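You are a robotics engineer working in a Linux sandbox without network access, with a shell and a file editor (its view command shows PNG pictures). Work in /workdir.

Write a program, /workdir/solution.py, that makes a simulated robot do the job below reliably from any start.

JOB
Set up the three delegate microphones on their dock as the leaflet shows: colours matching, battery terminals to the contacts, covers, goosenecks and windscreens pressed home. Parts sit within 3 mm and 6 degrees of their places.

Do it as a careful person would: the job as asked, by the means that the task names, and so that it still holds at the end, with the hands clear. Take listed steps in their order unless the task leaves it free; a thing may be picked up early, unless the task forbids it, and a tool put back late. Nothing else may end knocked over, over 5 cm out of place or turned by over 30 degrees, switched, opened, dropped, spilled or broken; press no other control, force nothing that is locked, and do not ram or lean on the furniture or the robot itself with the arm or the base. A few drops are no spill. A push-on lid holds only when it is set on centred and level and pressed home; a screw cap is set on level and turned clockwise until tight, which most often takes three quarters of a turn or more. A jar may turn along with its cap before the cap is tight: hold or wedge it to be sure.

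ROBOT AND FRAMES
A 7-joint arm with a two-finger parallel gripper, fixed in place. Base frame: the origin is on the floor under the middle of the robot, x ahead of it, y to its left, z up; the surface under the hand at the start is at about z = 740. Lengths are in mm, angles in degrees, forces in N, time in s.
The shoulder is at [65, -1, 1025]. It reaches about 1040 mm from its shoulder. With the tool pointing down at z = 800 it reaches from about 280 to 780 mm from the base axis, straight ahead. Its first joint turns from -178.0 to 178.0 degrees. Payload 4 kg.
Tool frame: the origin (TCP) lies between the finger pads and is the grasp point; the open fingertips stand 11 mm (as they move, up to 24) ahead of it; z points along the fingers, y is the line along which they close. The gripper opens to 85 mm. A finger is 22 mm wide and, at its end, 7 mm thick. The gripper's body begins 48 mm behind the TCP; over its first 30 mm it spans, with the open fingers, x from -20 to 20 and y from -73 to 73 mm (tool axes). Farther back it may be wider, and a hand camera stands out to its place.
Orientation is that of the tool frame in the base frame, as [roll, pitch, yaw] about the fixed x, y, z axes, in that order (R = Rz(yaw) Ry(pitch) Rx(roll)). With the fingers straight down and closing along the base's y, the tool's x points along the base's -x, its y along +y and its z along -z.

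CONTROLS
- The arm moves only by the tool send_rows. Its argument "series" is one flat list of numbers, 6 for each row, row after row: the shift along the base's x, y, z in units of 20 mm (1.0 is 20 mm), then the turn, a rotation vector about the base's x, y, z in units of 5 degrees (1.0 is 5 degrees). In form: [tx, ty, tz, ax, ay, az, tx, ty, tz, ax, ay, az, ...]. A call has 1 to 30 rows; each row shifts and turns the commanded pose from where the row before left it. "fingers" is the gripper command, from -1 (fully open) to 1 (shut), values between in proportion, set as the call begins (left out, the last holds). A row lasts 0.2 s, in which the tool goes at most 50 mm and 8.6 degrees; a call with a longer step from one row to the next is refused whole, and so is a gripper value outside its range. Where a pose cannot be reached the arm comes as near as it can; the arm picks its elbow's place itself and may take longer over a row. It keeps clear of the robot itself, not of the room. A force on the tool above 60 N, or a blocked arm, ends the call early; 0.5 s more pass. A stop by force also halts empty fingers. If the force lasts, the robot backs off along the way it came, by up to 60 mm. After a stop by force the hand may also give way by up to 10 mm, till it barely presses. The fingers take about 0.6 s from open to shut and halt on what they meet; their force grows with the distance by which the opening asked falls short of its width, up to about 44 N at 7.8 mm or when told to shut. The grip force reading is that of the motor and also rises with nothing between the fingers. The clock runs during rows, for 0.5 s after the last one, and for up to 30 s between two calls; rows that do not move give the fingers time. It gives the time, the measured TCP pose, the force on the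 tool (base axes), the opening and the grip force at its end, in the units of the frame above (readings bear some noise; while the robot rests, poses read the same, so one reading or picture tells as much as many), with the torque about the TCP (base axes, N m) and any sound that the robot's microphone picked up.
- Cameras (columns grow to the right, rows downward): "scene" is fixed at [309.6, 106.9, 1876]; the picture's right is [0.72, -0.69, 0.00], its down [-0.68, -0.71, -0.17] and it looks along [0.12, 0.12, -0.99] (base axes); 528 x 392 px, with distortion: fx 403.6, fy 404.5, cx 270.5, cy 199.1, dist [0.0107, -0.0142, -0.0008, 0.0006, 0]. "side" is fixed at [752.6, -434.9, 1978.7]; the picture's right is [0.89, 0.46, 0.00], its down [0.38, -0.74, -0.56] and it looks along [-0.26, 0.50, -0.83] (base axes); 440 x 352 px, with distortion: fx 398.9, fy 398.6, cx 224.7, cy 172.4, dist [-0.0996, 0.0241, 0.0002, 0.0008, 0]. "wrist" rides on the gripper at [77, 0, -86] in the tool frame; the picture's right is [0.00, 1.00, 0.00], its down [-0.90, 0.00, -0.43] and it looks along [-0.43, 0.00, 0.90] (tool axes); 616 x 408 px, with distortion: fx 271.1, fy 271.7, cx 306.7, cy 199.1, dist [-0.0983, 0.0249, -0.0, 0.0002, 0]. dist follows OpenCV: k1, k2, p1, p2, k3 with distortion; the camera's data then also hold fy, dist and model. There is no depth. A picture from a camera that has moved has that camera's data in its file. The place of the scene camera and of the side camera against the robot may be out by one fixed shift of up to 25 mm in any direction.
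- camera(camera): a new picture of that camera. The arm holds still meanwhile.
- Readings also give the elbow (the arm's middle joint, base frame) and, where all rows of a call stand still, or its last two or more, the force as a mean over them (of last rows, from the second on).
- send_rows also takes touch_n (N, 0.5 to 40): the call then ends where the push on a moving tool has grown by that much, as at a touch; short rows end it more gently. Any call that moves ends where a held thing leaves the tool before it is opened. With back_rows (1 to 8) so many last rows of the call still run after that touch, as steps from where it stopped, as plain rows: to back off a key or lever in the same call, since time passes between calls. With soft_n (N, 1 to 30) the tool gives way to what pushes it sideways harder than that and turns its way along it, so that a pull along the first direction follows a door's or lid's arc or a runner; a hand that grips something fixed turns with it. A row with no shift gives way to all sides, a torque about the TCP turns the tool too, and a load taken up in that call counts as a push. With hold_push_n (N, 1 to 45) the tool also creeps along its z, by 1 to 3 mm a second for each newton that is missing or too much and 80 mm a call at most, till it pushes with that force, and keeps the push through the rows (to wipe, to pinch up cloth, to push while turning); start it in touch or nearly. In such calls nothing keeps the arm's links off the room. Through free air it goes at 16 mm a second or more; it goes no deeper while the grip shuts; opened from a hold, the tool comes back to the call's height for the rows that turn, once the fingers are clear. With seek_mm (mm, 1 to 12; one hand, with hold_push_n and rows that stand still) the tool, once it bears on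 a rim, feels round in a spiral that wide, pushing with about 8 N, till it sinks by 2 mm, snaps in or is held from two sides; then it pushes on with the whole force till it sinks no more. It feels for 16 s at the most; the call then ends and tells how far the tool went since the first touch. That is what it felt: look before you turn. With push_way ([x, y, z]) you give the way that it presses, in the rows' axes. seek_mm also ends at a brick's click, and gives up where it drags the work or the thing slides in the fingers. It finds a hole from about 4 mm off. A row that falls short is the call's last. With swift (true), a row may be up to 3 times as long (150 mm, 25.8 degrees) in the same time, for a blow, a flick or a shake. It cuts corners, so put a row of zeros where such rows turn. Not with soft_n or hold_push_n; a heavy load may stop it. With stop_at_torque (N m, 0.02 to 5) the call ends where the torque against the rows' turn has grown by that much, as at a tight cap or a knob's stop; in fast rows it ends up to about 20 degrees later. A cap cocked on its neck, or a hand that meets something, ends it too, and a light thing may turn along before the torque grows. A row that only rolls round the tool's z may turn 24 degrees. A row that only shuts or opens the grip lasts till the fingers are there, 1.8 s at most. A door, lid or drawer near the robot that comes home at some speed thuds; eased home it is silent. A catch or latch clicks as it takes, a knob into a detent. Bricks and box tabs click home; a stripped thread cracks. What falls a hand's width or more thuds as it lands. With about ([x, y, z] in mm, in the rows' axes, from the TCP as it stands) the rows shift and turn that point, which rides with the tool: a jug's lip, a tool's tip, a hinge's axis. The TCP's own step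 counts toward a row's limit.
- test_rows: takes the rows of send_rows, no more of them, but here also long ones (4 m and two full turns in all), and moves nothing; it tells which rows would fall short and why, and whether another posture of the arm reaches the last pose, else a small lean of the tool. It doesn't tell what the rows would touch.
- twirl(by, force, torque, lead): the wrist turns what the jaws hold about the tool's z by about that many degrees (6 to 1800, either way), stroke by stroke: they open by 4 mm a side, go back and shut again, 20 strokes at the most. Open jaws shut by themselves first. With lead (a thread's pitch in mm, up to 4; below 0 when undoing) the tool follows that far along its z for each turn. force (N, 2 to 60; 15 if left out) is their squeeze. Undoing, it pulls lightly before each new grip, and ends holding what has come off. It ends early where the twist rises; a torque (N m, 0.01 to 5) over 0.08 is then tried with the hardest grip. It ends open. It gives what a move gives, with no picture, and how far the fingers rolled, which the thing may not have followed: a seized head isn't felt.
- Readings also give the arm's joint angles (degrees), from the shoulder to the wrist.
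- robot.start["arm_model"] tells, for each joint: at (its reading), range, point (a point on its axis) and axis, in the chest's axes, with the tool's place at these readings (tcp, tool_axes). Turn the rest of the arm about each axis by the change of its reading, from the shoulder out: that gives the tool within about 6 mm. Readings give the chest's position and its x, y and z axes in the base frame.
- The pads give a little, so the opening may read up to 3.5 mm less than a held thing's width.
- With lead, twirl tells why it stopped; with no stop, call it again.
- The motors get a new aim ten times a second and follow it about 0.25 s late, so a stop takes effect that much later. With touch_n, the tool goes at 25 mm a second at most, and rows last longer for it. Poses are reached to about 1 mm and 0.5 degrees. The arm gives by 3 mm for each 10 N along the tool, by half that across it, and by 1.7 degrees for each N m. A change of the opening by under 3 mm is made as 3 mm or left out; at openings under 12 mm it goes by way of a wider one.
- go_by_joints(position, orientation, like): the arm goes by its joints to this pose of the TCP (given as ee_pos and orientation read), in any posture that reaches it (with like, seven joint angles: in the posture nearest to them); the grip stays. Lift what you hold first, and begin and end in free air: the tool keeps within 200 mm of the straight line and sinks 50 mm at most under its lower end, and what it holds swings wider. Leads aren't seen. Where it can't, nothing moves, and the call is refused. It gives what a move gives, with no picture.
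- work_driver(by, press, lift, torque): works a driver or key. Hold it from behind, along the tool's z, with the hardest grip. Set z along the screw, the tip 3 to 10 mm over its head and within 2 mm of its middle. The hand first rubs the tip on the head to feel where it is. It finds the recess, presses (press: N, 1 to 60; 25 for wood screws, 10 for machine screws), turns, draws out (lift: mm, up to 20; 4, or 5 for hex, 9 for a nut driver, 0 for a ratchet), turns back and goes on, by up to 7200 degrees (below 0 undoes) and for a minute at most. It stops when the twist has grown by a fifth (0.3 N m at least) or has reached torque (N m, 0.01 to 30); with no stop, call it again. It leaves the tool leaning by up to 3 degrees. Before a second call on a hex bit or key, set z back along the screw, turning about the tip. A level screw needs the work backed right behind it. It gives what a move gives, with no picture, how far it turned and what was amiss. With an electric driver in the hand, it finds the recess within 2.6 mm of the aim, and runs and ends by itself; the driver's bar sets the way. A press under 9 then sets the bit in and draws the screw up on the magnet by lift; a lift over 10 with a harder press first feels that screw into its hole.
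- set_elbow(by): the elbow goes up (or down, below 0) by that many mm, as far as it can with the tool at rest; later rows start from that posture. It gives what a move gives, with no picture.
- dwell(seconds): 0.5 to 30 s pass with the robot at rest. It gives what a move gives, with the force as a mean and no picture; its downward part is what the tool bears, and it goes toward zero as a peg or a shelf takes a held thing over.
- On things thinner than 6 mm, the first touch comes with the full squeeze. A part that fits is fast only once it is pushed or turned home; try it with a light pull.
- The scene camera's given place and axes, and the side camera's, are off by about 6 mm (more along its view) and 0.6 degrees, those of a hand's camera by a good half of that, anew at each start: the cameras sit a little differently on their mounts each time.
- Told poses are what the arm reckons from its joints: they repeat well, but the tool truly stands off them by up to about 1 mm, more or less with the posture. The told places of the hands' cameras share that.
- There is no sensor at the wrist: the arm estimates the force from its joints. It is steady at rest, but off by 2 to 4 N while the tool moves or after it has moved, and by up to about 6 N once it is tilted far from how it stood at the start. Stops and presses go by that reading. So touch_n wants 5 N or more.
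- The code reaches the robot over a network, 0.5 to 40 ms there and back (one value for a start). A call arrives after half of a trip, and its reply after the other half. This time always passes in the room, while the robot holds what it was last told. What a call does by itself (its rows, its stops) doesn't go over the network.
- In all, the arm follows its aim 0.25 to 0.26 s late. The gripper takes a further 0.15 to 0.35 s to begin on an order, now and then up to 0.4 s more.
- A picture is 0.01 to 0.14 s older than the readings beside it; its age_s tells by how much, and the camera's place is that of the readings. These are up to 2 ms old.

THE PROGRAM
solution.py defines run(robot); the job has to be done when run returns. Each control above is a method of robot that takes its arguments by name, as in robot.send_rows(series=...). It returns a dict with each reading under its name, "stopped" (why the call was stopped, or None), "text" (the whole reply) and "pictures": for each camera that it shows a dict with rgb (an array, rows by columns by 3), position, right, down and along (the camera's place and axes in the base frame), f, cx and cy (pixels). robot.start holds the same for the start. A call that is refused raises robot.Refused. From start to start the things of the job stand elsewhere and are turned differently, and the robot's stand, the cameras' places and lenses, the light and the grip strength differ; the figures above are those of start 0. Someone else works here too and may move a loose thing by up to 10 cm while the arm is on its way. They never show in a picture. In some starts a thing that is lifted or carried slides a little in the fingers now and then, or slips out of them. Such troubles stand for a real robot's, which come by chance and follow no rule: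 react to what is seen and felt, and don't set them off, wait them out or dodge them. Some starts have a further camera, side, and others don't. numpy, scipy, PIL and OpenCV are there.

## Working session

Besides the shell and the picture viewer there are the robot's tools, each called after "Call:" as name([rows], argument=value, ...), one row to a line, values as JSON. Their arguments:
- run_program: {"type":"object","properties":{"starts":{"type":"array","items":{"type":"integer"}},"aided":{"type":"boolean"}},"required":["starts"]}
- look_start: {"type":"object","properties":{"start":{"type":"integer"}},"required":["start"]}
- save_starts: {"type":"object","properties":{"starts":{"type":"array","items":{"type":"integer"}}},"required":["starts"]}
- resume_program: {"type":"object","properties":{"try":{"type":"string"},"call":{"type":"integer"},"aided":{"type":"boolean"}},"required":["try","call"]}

Start 0 reads:
t: 0.0
ee_pos: [114.9, 412.4, 1010.3]
orientation: [-180.0, 0.0, 179.9]
force: [0.0, 0.0, 0.0]
torque: [0.0, 0.0, 0.0]
gripper_width: 85.1
finger_force: 0.1
joint angles: [81.6, 16.7, -0.9, 93.4, 0.3, 69.9, 97.4]
elbow: [83.0, 118.9, 1427.9]
chest position: [0.1, -0.0, 1025.0]
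chest axes: [[1.0, 0.0, 0.0], [0.0, 1.0, 0.0], [0.0, 0.0, 1.0]]
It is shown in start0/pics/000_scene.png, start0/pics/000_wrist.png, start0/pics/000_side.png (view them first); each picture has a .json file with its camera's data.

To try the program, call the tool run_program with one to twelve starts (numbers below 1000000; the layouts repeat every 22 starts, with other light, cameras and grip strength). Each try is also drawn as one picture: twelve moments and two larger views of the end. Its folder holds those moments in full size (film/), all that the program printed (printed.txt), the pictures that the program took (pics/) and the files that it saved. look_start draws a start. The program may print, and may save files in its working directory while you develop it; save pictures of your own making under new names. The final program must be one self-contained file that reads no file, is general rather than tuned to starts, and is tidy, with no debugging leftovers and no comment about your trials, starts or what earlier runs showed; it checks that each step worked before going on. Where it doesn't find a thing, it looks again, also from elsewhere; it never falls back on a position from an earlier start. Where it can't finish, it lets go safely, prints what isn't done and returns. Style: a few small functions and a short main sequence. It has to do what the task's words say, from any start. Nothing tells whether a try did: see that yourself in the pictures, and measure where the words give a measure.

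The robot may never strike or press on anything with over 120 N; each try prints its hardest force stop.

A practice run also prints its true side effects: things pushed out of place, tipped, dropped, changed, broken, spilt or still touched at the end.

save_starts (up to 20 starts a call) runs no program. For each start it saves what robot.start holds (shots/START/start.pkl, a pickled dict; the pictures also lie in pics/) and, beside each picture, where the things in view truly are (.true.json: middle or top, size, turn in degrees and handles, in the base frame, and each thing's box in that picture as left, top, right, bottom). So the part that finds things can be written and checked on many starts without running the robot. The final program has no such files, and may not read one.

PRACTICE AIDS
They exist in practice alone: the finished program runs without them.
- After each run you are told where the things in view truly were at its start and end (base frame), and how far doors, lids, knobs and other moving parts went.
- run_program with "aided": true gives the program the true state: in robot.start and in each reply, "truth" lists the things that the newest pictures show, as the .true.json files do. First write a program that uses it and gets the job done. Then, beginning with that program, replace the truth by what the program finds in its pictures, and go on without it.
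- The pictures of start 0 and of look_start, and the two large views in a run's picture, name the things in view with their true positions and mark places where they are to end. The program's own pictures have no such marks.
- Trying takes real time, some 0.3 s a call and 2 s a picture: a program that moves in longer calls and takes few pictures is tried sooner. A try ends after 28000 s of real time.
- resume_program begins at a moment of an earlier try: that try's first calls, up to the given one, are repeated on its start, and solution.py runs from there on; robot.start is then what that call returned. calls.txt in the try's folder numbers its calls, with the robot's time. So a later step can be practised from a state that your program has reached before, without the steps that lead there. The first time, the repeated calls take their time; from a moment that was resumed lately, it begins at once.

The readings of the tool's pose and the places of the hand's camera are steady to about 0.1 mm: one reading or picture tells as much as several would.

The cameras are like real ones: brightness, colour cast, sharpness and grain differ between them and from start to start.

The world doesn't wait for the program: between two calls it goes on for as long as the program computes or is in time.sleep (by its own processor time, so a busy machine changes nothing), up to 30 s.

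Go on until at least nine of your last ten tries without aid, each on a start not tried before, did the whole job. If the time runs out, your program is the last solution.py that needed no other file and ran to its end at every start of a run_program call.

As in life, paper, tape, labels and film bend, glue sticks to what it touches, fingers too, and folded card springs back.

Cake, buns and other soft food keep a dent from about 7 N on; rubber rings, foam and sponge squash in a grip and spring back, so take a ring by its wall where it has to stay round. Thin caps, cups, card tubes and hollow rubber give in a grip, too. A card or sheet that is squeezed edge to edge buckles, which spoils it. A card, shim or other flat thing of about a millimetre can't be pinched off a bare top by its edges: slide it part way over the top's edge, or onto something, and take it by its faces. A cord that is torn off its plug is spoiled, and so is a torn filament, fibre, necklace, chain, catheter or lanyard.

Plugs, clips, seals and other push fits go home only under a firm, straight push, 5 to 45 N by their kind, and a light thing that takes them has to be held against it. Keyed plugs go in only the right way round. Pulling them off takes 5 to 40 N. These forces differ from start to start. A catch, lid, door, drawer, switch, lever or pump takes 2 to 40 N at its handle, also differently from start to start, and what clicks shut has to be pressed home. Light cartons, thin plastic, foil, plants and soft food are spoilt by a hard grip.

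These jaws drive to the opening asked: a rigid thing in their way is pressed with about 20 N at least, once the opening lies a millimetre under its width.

```bash
cd /workdir; ls -laR . | head -50; cat start0/pics/*.json; nproc; free -g; python3 -c "import cv2, scipy, numpy; print(cv2.__version__, scipy.__version__, numpy.__version__)"
```

```text
.:
total 16
drwxr-xr-x  4 agent agent 4096 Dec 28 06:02 .
drwxr-xr-x 22 root  root  4096 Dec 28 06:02 ..
drwxr-xr-x  2 agent agent 4096 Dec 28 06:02 pics
drwxr-xr-x  3 agent agent 4096 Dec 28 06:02 start0

./pics:
total 8
drwxr-xr-x 2 agent agent 4096 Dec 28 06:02 .
drwxr-xr-x 4 agent agent 4096 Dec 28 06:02 ..

./start0:
total 12
drwxr-xr-x 3 agent agent 4096 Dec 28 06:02 .
drwxr-xr-x 4 agent agent 4096 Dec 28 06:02 ..
drwxr-xr-x 2 agent agent 4096 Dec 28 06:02 pics

./start0/pics:
total 832
drwxr-xr-x 2 agent agent   4096 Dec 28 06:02 .
drwxr-xr-x 3 agent agent   4096 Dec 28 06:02 ..
-rw-r--r-- 1 agent agent    274 Jan  1  1970 000_scene.json
-rw-r--r-- 1 agent agent 288022 Jan  1  1970 000_scene.png
-rw-r--r-- 1 agent agent    274 Jan  1  1970 000_side.json
-rw-r--r-- 1 agent agent 249969 Jan  1  1970 000_side.png
-rw-r--r-- 1 agent agent    270 Jan  1  1970 000_wrist.json
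-rw-r--r-- 1 agent agent 282982 Jan  1  1970 000_wrist.png
{"position": [309.6, 106.9, 1876.0], "right": [0.7196, -0.6943, 0.0], "down": [-0.684, -0.7089, -0.1721], "along": [0.1195, 0.1239, -0.9851], "f": 403.6, "cx": 270.5, "cy": 199.1, "fy": 404.5, "dist": [0.0107, -0.0142, -0.0008, 0.0006, 0], "model": "radial", "age_s": 0.097}{"position": [752.6, -434.9, 1978.7], "right": [0.8881, 0.4597, 0.0], "down": [0.3809, -0.7357, -0.5601], "along": [-0.2575, 0.4974, -0.8284], "f": 398.9, "cx": 224.7, "cy": 172.4, "fy": 398.6, "dist": [-0.0996, 0.0241, 0.0002, 0.0008, 0], "model": "radial", "age_s": 0.122}{"position": [38.3, 412.7, 1096.8], "right": [0.0019, 1.0, -0.0004], "down": [0.9026, -0.0016, 0.4305], "along": [0.4305, -0.0012, -0.9026], "f": 271.1, "cx": 306.7, "cy": 199.1, "fy": 271.7, "dist": [-0.0983, 0.0249, -0.0, 0.0002, 0], "model": "radial", "age_s": 0.102}2
               total        used        free      shared  buff/cache   available
Mem:               3           0           3           0           0           3
Swap:              0           0           0
4.12.0 1.16.1 2.3.5
```

View /workdir/start0/pics/000_scene.png

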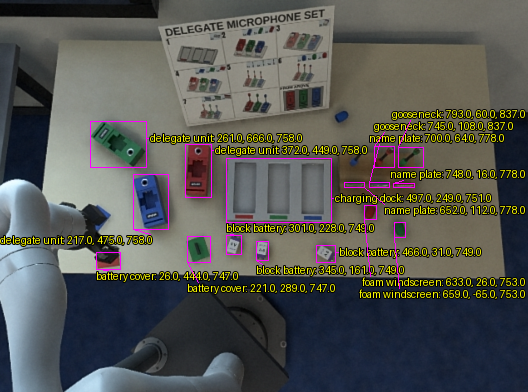

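View /workdir/start0/pics/000_wrist.png

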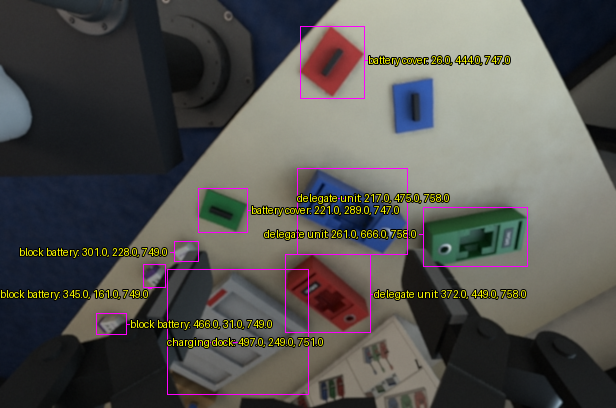

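View /workdir/start0/pics/000_side.png

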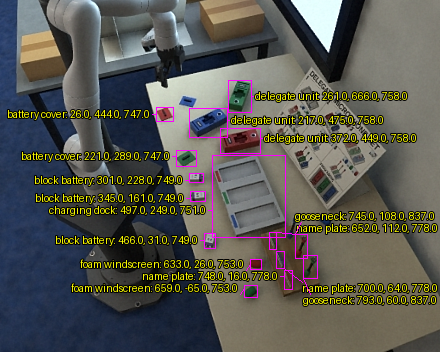

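Call:
save_starts(starts=[0,1,2,3,4,5,6,7,8,9,10,11,12,13,14,15,16,17,18,19])

```text
shots/0: start.pkl, pics/000_scene.true.json, pics/000_wrist.true.json, pics/000_side.true.json
shots/1: start.pkl, pics/000_scene.true.json, pics/000_wrist.true.json, pics/000_side.true.json
shots/2: start.pkl, pics/000_scene.true.json, pics/000_wrist.true.json, pics/000_side.true.json
shots/3: start.pkl, pics/000_scene.true.json, pics/000_wrist.true.json, pics/000_side.true.json
shots/4: start.pkl, pics/000_scene.true.json, pics/000_wrist.true.json, pics/000_side.true.json
shots/5: start.pkl, pics/000_scene.true.json, pics/000_wrist.true.json, pics/000_side.true.json
shots/6: start.pkl, pics/000_scene.true.json, pics/000_wrist.true.json, pics/000_side.true.json
shots/7: start.pkl, pics/000_scene.true.json, pics/000_wrist.true.json, pics/000_side.true.json
shots/8: start.pkl, pics/000_scene.true.json, pics/000_wrist.true.json, pics/000_side.true.json
shots/9: start.pkl, pics/000_scene.true.json, pics/000_wrist.true.json, pics/000_side.true.json
shots/10: start.pkl, pics/000_scene.true.json, pics/000_wrist.true.json, pics/000_side.true.json
shots/11: start.pkl, pics/000_scene.true.json, pics/000_wrist.true.json, pics/000_side.true.json
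shots/12: start.pkl, pics/000_scene.true.json, pics/000_wrist.true.json, pics/000_side.true.json
shots/13: start.pkl, pics/000_scene.true.json, pics/000_wrist.true.json, pics/000_side.true.json
shots/14: start.pkl, pics/000_scene.true.json, pics/000_wrist.true.json, pics/000_side.true.json
shots/15: start.pkl, pics/000_scene.true.json, pics/000_wrist.true.json, pics/000_side.true.json
shots/16: start.pkl, pics/000_scene.true.json, pics/000_wrist.true.json, pics/000_side.true.json
shots/17: start.pkl, pics/000_scene.true.json, pics/000_wrist.true.json, pics/000_side.true.json
shots/18: start.pkl, pics/000_scene.true.json, pics/000_wrist.true.json, pics/000_side.true.json
shots/19: start.pkl, pics/000_scene.true.json, pics/000_wrist.true.json, pics/000_side.true.json
```

Call:
save_starts(starts=[20,21,22,23,24,25])

```text
shots/20: start.pkl, pics/000_scene.true.json, pics/000_wrist.true.json, pics/000_side.true.json
shots/21: start.pkl, pics/000_scene.true.json, pics/000_wrist.true.json, pics/000_side.true.json
shots/22: start.pkl, pics/000_scene.true.json, pics/000_wrist.true.json, pics/000_side.true.json
shots/23: start.pkl, pics/000_scene.true.json, pics/000_wrist.true.json, pics/000_side.true.json
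shots/24: start.pkl, pics/000_scene.true.json, pics/000_wrist.true.json, pics/000_side.true.json
shots/25: start.pkl, pics/000_scene.true.json, pics/000_wrist.true.json, pics/000_side.true.json
```

```bash
cd /workdir; ls shots/0 shots/0/pics; python3 -c "
import json
for c in ['scene','wrist']:
    d=json.load(open(f'shots/0/pics/000_{c}.true.json'))
    if isinstance(d,dict):
        for k,v in d.items():
            if isinstance(v,list):
                for x in v: print(k,x)
            else: print(k,v)
    else:
        for x in d: print(x)
"
python3 -c "
import pickle
d=pickle.load(open('shots/0/start.pkl','rb'))
for k,v in d.items():
    if k!='pictures': print(k,v)
for k,v in d['pictures'].items(): print(k,{a:(b if a!='rgb' else b.shape) for a,b in v.items()})
"
```

```text
shots/0:
pics
start.pkl

shots/0/pics:
000_scene.json
000_scene.png
000_scene.true.json
000_side.json
000_side.png
000_side.true.json
000_wrist.json
000_wrist.png
000_wrist.true.json
time_s 0.0
things {'name': 'charging dock', 'centre': [497.0, 249.0, 751.0], 'size': [290.0, 175.0, 23.0], 'yaw': -45.0, 'tilt': 0, 'foot_top_z': [740.0, 763.0], 'box': [226, 158, 331, 222]}
things {'name': 'delegate unit', 'centre': [372.0, 449.0, 758.0], 'size': [58.0, 140.0, 36.0], 'yaw': -47.0, 'tilt': 0, 'foot_top_z': [740.0, 776.0], 'box': [185, 144, 211, 197]}
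things {'name': 'block battery', 'centre': [466.0, 31.0, 749.0], 'size': [26.0, 48.0, 18.0], 'yaw': -166.0, 'tilt': 0, 'foot_top_z': [740.0, 757.0], 'box': [316, 245, 335, 262]}
things {'name': 'name plate', 'centre': [748.0, 16.0, 778.0], 'size': [48.0, 3.0, 44.0], 'yaw': -45.0, 'tilt': 0, 'foot_top_z': [756.0, 800.0], 'box': [393, 183, 414, 187]}
things {'name': 'delegate unit', 'centre': [261.0, 666.0, 758.0], 'size': [58.0, 140.0, 36.0], 'yaw': -169.0, 'tilt': 0, 'foot_top_z': [740.0, 776.0], 'box': [90, 121, 146, 167]}
things {'name': 'block battery', 'centre': [301.0, 228.0, 749.0], 'size': [26.0, 48.0, 18.0], 'yaw': -62.0, 'tilt': 0, 'foot_top_z': [740.0, 757.0], 'box': [226, 235, 241, 254]}
things {'name': 'name plate', 'centre': [652.0, 112.0, 778.0], 'size': [48.0, 3.0, 44.0], 'yaw': -45.0, 'tilt': 0, 'foot_top_z': [756.0, 800.0], 'box': [344, 182, 364, 187]}
things {'name': 'delegate unit', 'centre': [217.0, 475.0, 758.0], 'size': [58.0, 140.0, 36.0], 'yaw': -29.0, 'tilt': 0, 'foot_top_z': [740.0, 776.0], 'box': [133, 174, 168, 229]}
things {'name': 'block battery', 'centre': [345.0, 161.0, 749.0], 'size': [26.0, 48.0, 18.0], 'yaw': 125.0, 'tilt': 0, 'foot_top_z': [740.0, 757.0], 'box': [256, 241, 268, 260]}
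things {'name': 'name plate', 'centre': [700.0, 64.0, 778.0], 'size': [48.0, 3.0, 44.0], 'yaw': -45.0, 'tilt': 0, 'foot_top_z': [756.0, 800.0], 'box': [369, 182, 389, 187]}
things {'name': 'battery cover', 'centre': [26.0, 444.0, 747.0], 'size': [50.0, 61.0, 14.0], 'yaw': 54.0, 'tilt': 0, 'foot_top_z': [740.0, 754.0], 'box': [96, 252, 120, 269]}
things {'name': 'gooseneck', 'centre': [745.0, 108.0, 837.0], 'size': [18.0, 18.0, 165.0], 'yaw': 45.0, 'tilt': 0, 'foot_top_z': [754.0, 919.0], 'box': [374, 146, 394, 167]}
things {'name': 'foam windscreen', 'centre': [633.0, 26.0, 753.0], 'size': [26.0, 26.0, 37.0], 'yaw': -74.0, 'tilt': 90, 'foot_top_z': [740.0, 766.0], 'box': [364, 205, 376, 219]}
things {'name': 'battery cover', 'centre': [221.0, 289.0, 747.0], 'size': [50.0, 61.0, 14.0], 'yaw': 155.0, 'tilt': 0, 'foot_top_z': [740.0, 754.0], 'box': [187, 236, 210, 262]}
things {'name': 'gooseneck', 'centre': [793.0, 60.0, 837.0], 'size': [18.0, 18.0, 165.0], 'yaw': 45.0, 'tilt': 0, 'foot_top_z': [754.0, 919.0], 'box': [398, 147, 423, 167]}
things {'name': 'foam windscreen', 'centre': [659.0, -65.0, 753.0], 'size': [26.0, 26.0, 37.0], 'yaw': -119.0, 'tilt': 90, 'foot_top_z': [740.0, 766.0], 'box': [394, 222, 405, 237]}
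time_s 0.0
things {'name': 'charging dock', 'centre': [497.0, 249.0, 751.0], 'size': [290.0, 175.0, 23.0], 'yaw': -45.0, 'tilt': 0, 'foot_top_z': [740.0, 763.0], 'box': [167, 269, 308, 394]}
things {'name': 'delegate unit', 'centre': [372.0, 449.0, 758.0], 'size': [58.0, 140.0, 36.0], 'yaw': -47.0, 'tilt': 0, 'foot_top_z': [740.0, 776.0], 'box': [285, 254, 370, 332]}
things {'name': 'block battery', 'centre': [466.0, 31.0, 749.0], 'size': [26.0, 48.0, 18.0], 'yaw': -166.0, 'tilt': 0, 'foot_top_z': [740.0, 757.0], 'box': [96, 313, 126, 334]}
things {'name': 'name plate', 'centre': [748.0, 16.0, 778.0], 'size': [48.0, 3.0, 44.0], 'yaw': -45.0, 'tilt': 0, 'foot_top_z': [756.0, 800.0]}
things {'name': 'delegate unit', 'centre': [261.0, 666.0, 758.0], 'size': [58.0, 140.0, 36.0], 'yaw': -169.0, 'tilt': 0, 'foot_top_z': [740.0, 776.0], 'box': [423, 207, 527, 266]}
things {'name': 'block battery', 'centre': [301.0, 228.0, 749.0], 'size': [26.0, 48.0, 18.0], 'yaw': -62.0, 'tilt': 0, 'foot_top_z': [740.0, 757.0], 'box': [174, 241, 198, 261]}
things {'name': 'name plate', 'centre': [652.0, 112.0, 778.0], 'size': [48.0, 3.0, 44.0], 'yaw': -45.0, 'tilt': 0, 'foot_top_z': [756.0, 800.0]}
things {'name': 'delegate unit', 'centre': [217.0, 475.0, 758.0], 'size': [58.0, 140.0, 36.0], 'yaw': -29.0, 'tilt': 0, 'foot_top_z': [740.0, 776.0], 'box': [297, 168, 407, 254]}
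things {'name': 'block battery', 'centre': [345.0, 161.0, 749.0], 'size': [26.0, 48.0, 18.0], 'yaw': 125.0, 'tilt': 0, 'foot_top_z': [740.0, 757.0], 'box': [143, 264, 165, 287]}
things {'name': 'name plate', 'centre': [700.0, 64.0, 778.0], 'size': [48.0, 3.0, 44.0], 'yaw': -45.0, 'tilt': 0, 'foot_top_z': [756.0, 800.0]}
things {'name': 'battery cover', 'centre': [26.0, 444.0, 747.0], 'size': [50.0, 61.0, 14.0], 'yaw': 54.0, 'tilt': 0, 'foot_top_z': [740.0, 754.0], 'box': [300, 26, 364, 98]}
things {'name': 'gooseneck', 'centre': [745.0, 108.0, 837.0], 'size': [18.0, 18.0, 165.0], 'yaw': 45.0, 'tilt': 0, 'foot_top_z': [754.0, 919.0]}
things {'name': 'foam windscreen', 'centre': [633.0, 26.0, 753.0], 'size': [26.0, 26.0, 37.0], 'yaw': -74.0, 'tilt': 90, 'foot_top_z': [740.0, 766.0]}
things {'name': 'battery cover', 'centre': [221.0, 289.0, 747.0], 'size': [50.0, 61.0, 14.0], 'yaw': 155.0, 'tilt': 0, 'foot_top_z': [740.0, 754.0], 'box': [198, 188, 247, 232]}
things {'name': 'gooseneck', 'centre': [793.0, 60.0, 837.0], 'size': [18.0, 18.0, 165.0], 'yaw': 45.0, 'tilt': 0, 'foot_top_z': [754.0, 919.0]}
things {'name': 'foam windscreen', 'centre': [659.0, -65.0, 753.0], 'size': [26.0, 26.0, 37.0], 'yaw': -119.0, 'tilt': 90, 'foot_top_z': [740.0, 766.0]}
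stopped None
text t: 0.0
ee_pos: [114.9, 412.4, 1010.3]
orientation: [-180.0, 0.0, 179.9]
force: [0.0, 0.0, 0.0]
torque: [0.0, 0.0, 0.0]
gripper_width: 85.1
finger_force: 0.1
joint angles: [81.6, 16.7, -0.9, 93.4, 0.3, 69.9, 97.4]
elbow: [83.0, 118.9, 1427.9]
chest position: [0.1, -0.0, 1025.0]
chest axes: [[1.0, 0.0, 0.0], [0.0, 1.0, 0.0], [0.0, 0.0, 1.0]]
t 0.0
ee_pos [114.9, 412.4, 1010.3]
orientation [-180.0, 0.0, 179.9]
force [0.0, 0.0, 0.0]
torque [0.0, 0.0, 0.0]
gripper_width 85.1
finger_force 0.1
joint angles [81.6, 16.7, -0.9, 93.4, 0.3, 69.9, 97.4]
elbow [83.0, 118.9, 1427.9]
chest position [0.1, -0.0, 1025.0]
chest axes [[1.0, 0.0, 0.0], [0.0, 1.0, 0.0], [0.0, 0.0, 1.0]]
arm_model {'at': [81.59, 16.74, -0.9, 93.39, 0.32, 69.88, 97.36], 'range': [[-175.0, 175.0], [-126.0, 126.0], [-175.0, 175.0], [2.0, 145.0], [-175.0, 175.0], [-117.0, 117.0], [-175.0, 175.0]], 'point': [[60.0, 0.0, -128.4], [65.3, -0.8, 0.0], [80.5, 58.2, 201.5], [83.0, 119.0, 403.0], [102.1, 313.9, 331.3], [114.8, 412.5, 294.8], [114.8, 412.5, 127.3]], 'axis': [[0.0, 0.0, 1.0], [-0.9893, 0.1462, 0.0], [-0.0421, -0.285, -0.9576], [-0.9913, 0.1313, 0.0045], [-0.1218, -0.931, 0.3441], [-0.9916, 0.1294, -0.0007], [-0.0007, 0.0003, 1.0]], 'slides': [False, False, False, False, False, False, False], 'tcp': [114.9, 412.5, -14.7], 'tool_axes': [[-1.0, 0.0013, -0.0007], [0.0013, 1.0, -0.0003], [0.0007, -0.0003, -1.0]]}
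scene {'position': array([ 309.6,  106.9, 1876. ]), 'right': array([ 0.7196, -0.6943,  0.    ]), 'down': array([-0.684 , -0.7089, -0.1721]), 'along': array([ 0.1195,  0.1239, -0.9851]), 'f': 403.6, 'cx': 270.5, 'cy': 199.1, 'fy': 404.5, 'dist': array([ 0.0107, -0.0142, -0.0008,  0.0006,  0.    ]), 'model': 'radial', 'age_s': 0.097, 'rgb': (392, 528, 3)}
wrist {'position': array([  38.3,  412.7, 1096.8]), 'right': array([ 1.9e-03,  1.0e+00, -4.0e-04]), 'down': array([ 0.9026, -0.0016,  0.4305]), 'along': array([ 0.4305, -0.0012, -0.9026]), 'f': 271.1, 'cx': 306.7, 'cy': 199.1, 'fy': 271.7, 'dist': array([-0.0983,  0.0249, -0.    ,  0.0002,  0.    ]), 'model': 'radial', 'age_s': 0.102, 'rgb': (408, 616, 3)}
side {'position': array([ 752.6, -434.9, 1978.7]), 'right': array([0.8881, 0.4597, 0.    ]), 'down': array([ 0.3809, -0.7357, -0.5601]), 'along': array([-0.2575,  0.4974, -0.8284]), 'f': 398.9, 'cx': 224.7, 'cy': 172.4, 'fy': 398.6, 'dist': array([-0.0996,  0.0241,  0.0002,  0.0008,  0.    ]), 'model': 'radial', 'age_s': 0.122, 'rgb': (352, 440, 3)}
```

```bash
cd /workdir; mkdir -p v; python3 -c "
import cv2,numpy as np
im=cv2.imread('shots/0/pics/000_scene.png')
cv2.imwrite('v/a.png',cv2.resize(im[0:290,60:500],None,fx=3.5,fy=3.5,interpolation=cv2.INTER_CUBIC))
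ims=[cv2.imread(f'shots/{i}/pics/000_scene.png') for i in range(26)]
print([i.shape for i in ims])
ims=[cv2.resize(i,(528,392)) for i in ims]
for k in range(2):
    rows=[np.hstack(ims[k*12+r*3:k*12+r*3+3]) for r in range(4)]
    cv2.imwrite(f'v/m{k}.png',np.vstack(rows))
"
```

```text
[(392, 528, 3), (392, 528, 3), (392, 528, 3), (392, 528, 3), (392, 528, 3), (392, 528, 3), (392, 528, 3), (392, 528, 3), (392, 528, 3), (392, 528, 3), (392, 528, 3), (392, 528, 3), (392, 528, 3), (392, 528, 3), (392, 528, 3), (392, 528, 3), (392, 528, 3), (392, 528, 3), (392, 528, 3), (392, 528, 3), (392, 528, 3), (392, 528, 3), (392, 528, 3), (392, 528, 3), (392, 528, 3), (392, 528, 3)]
```

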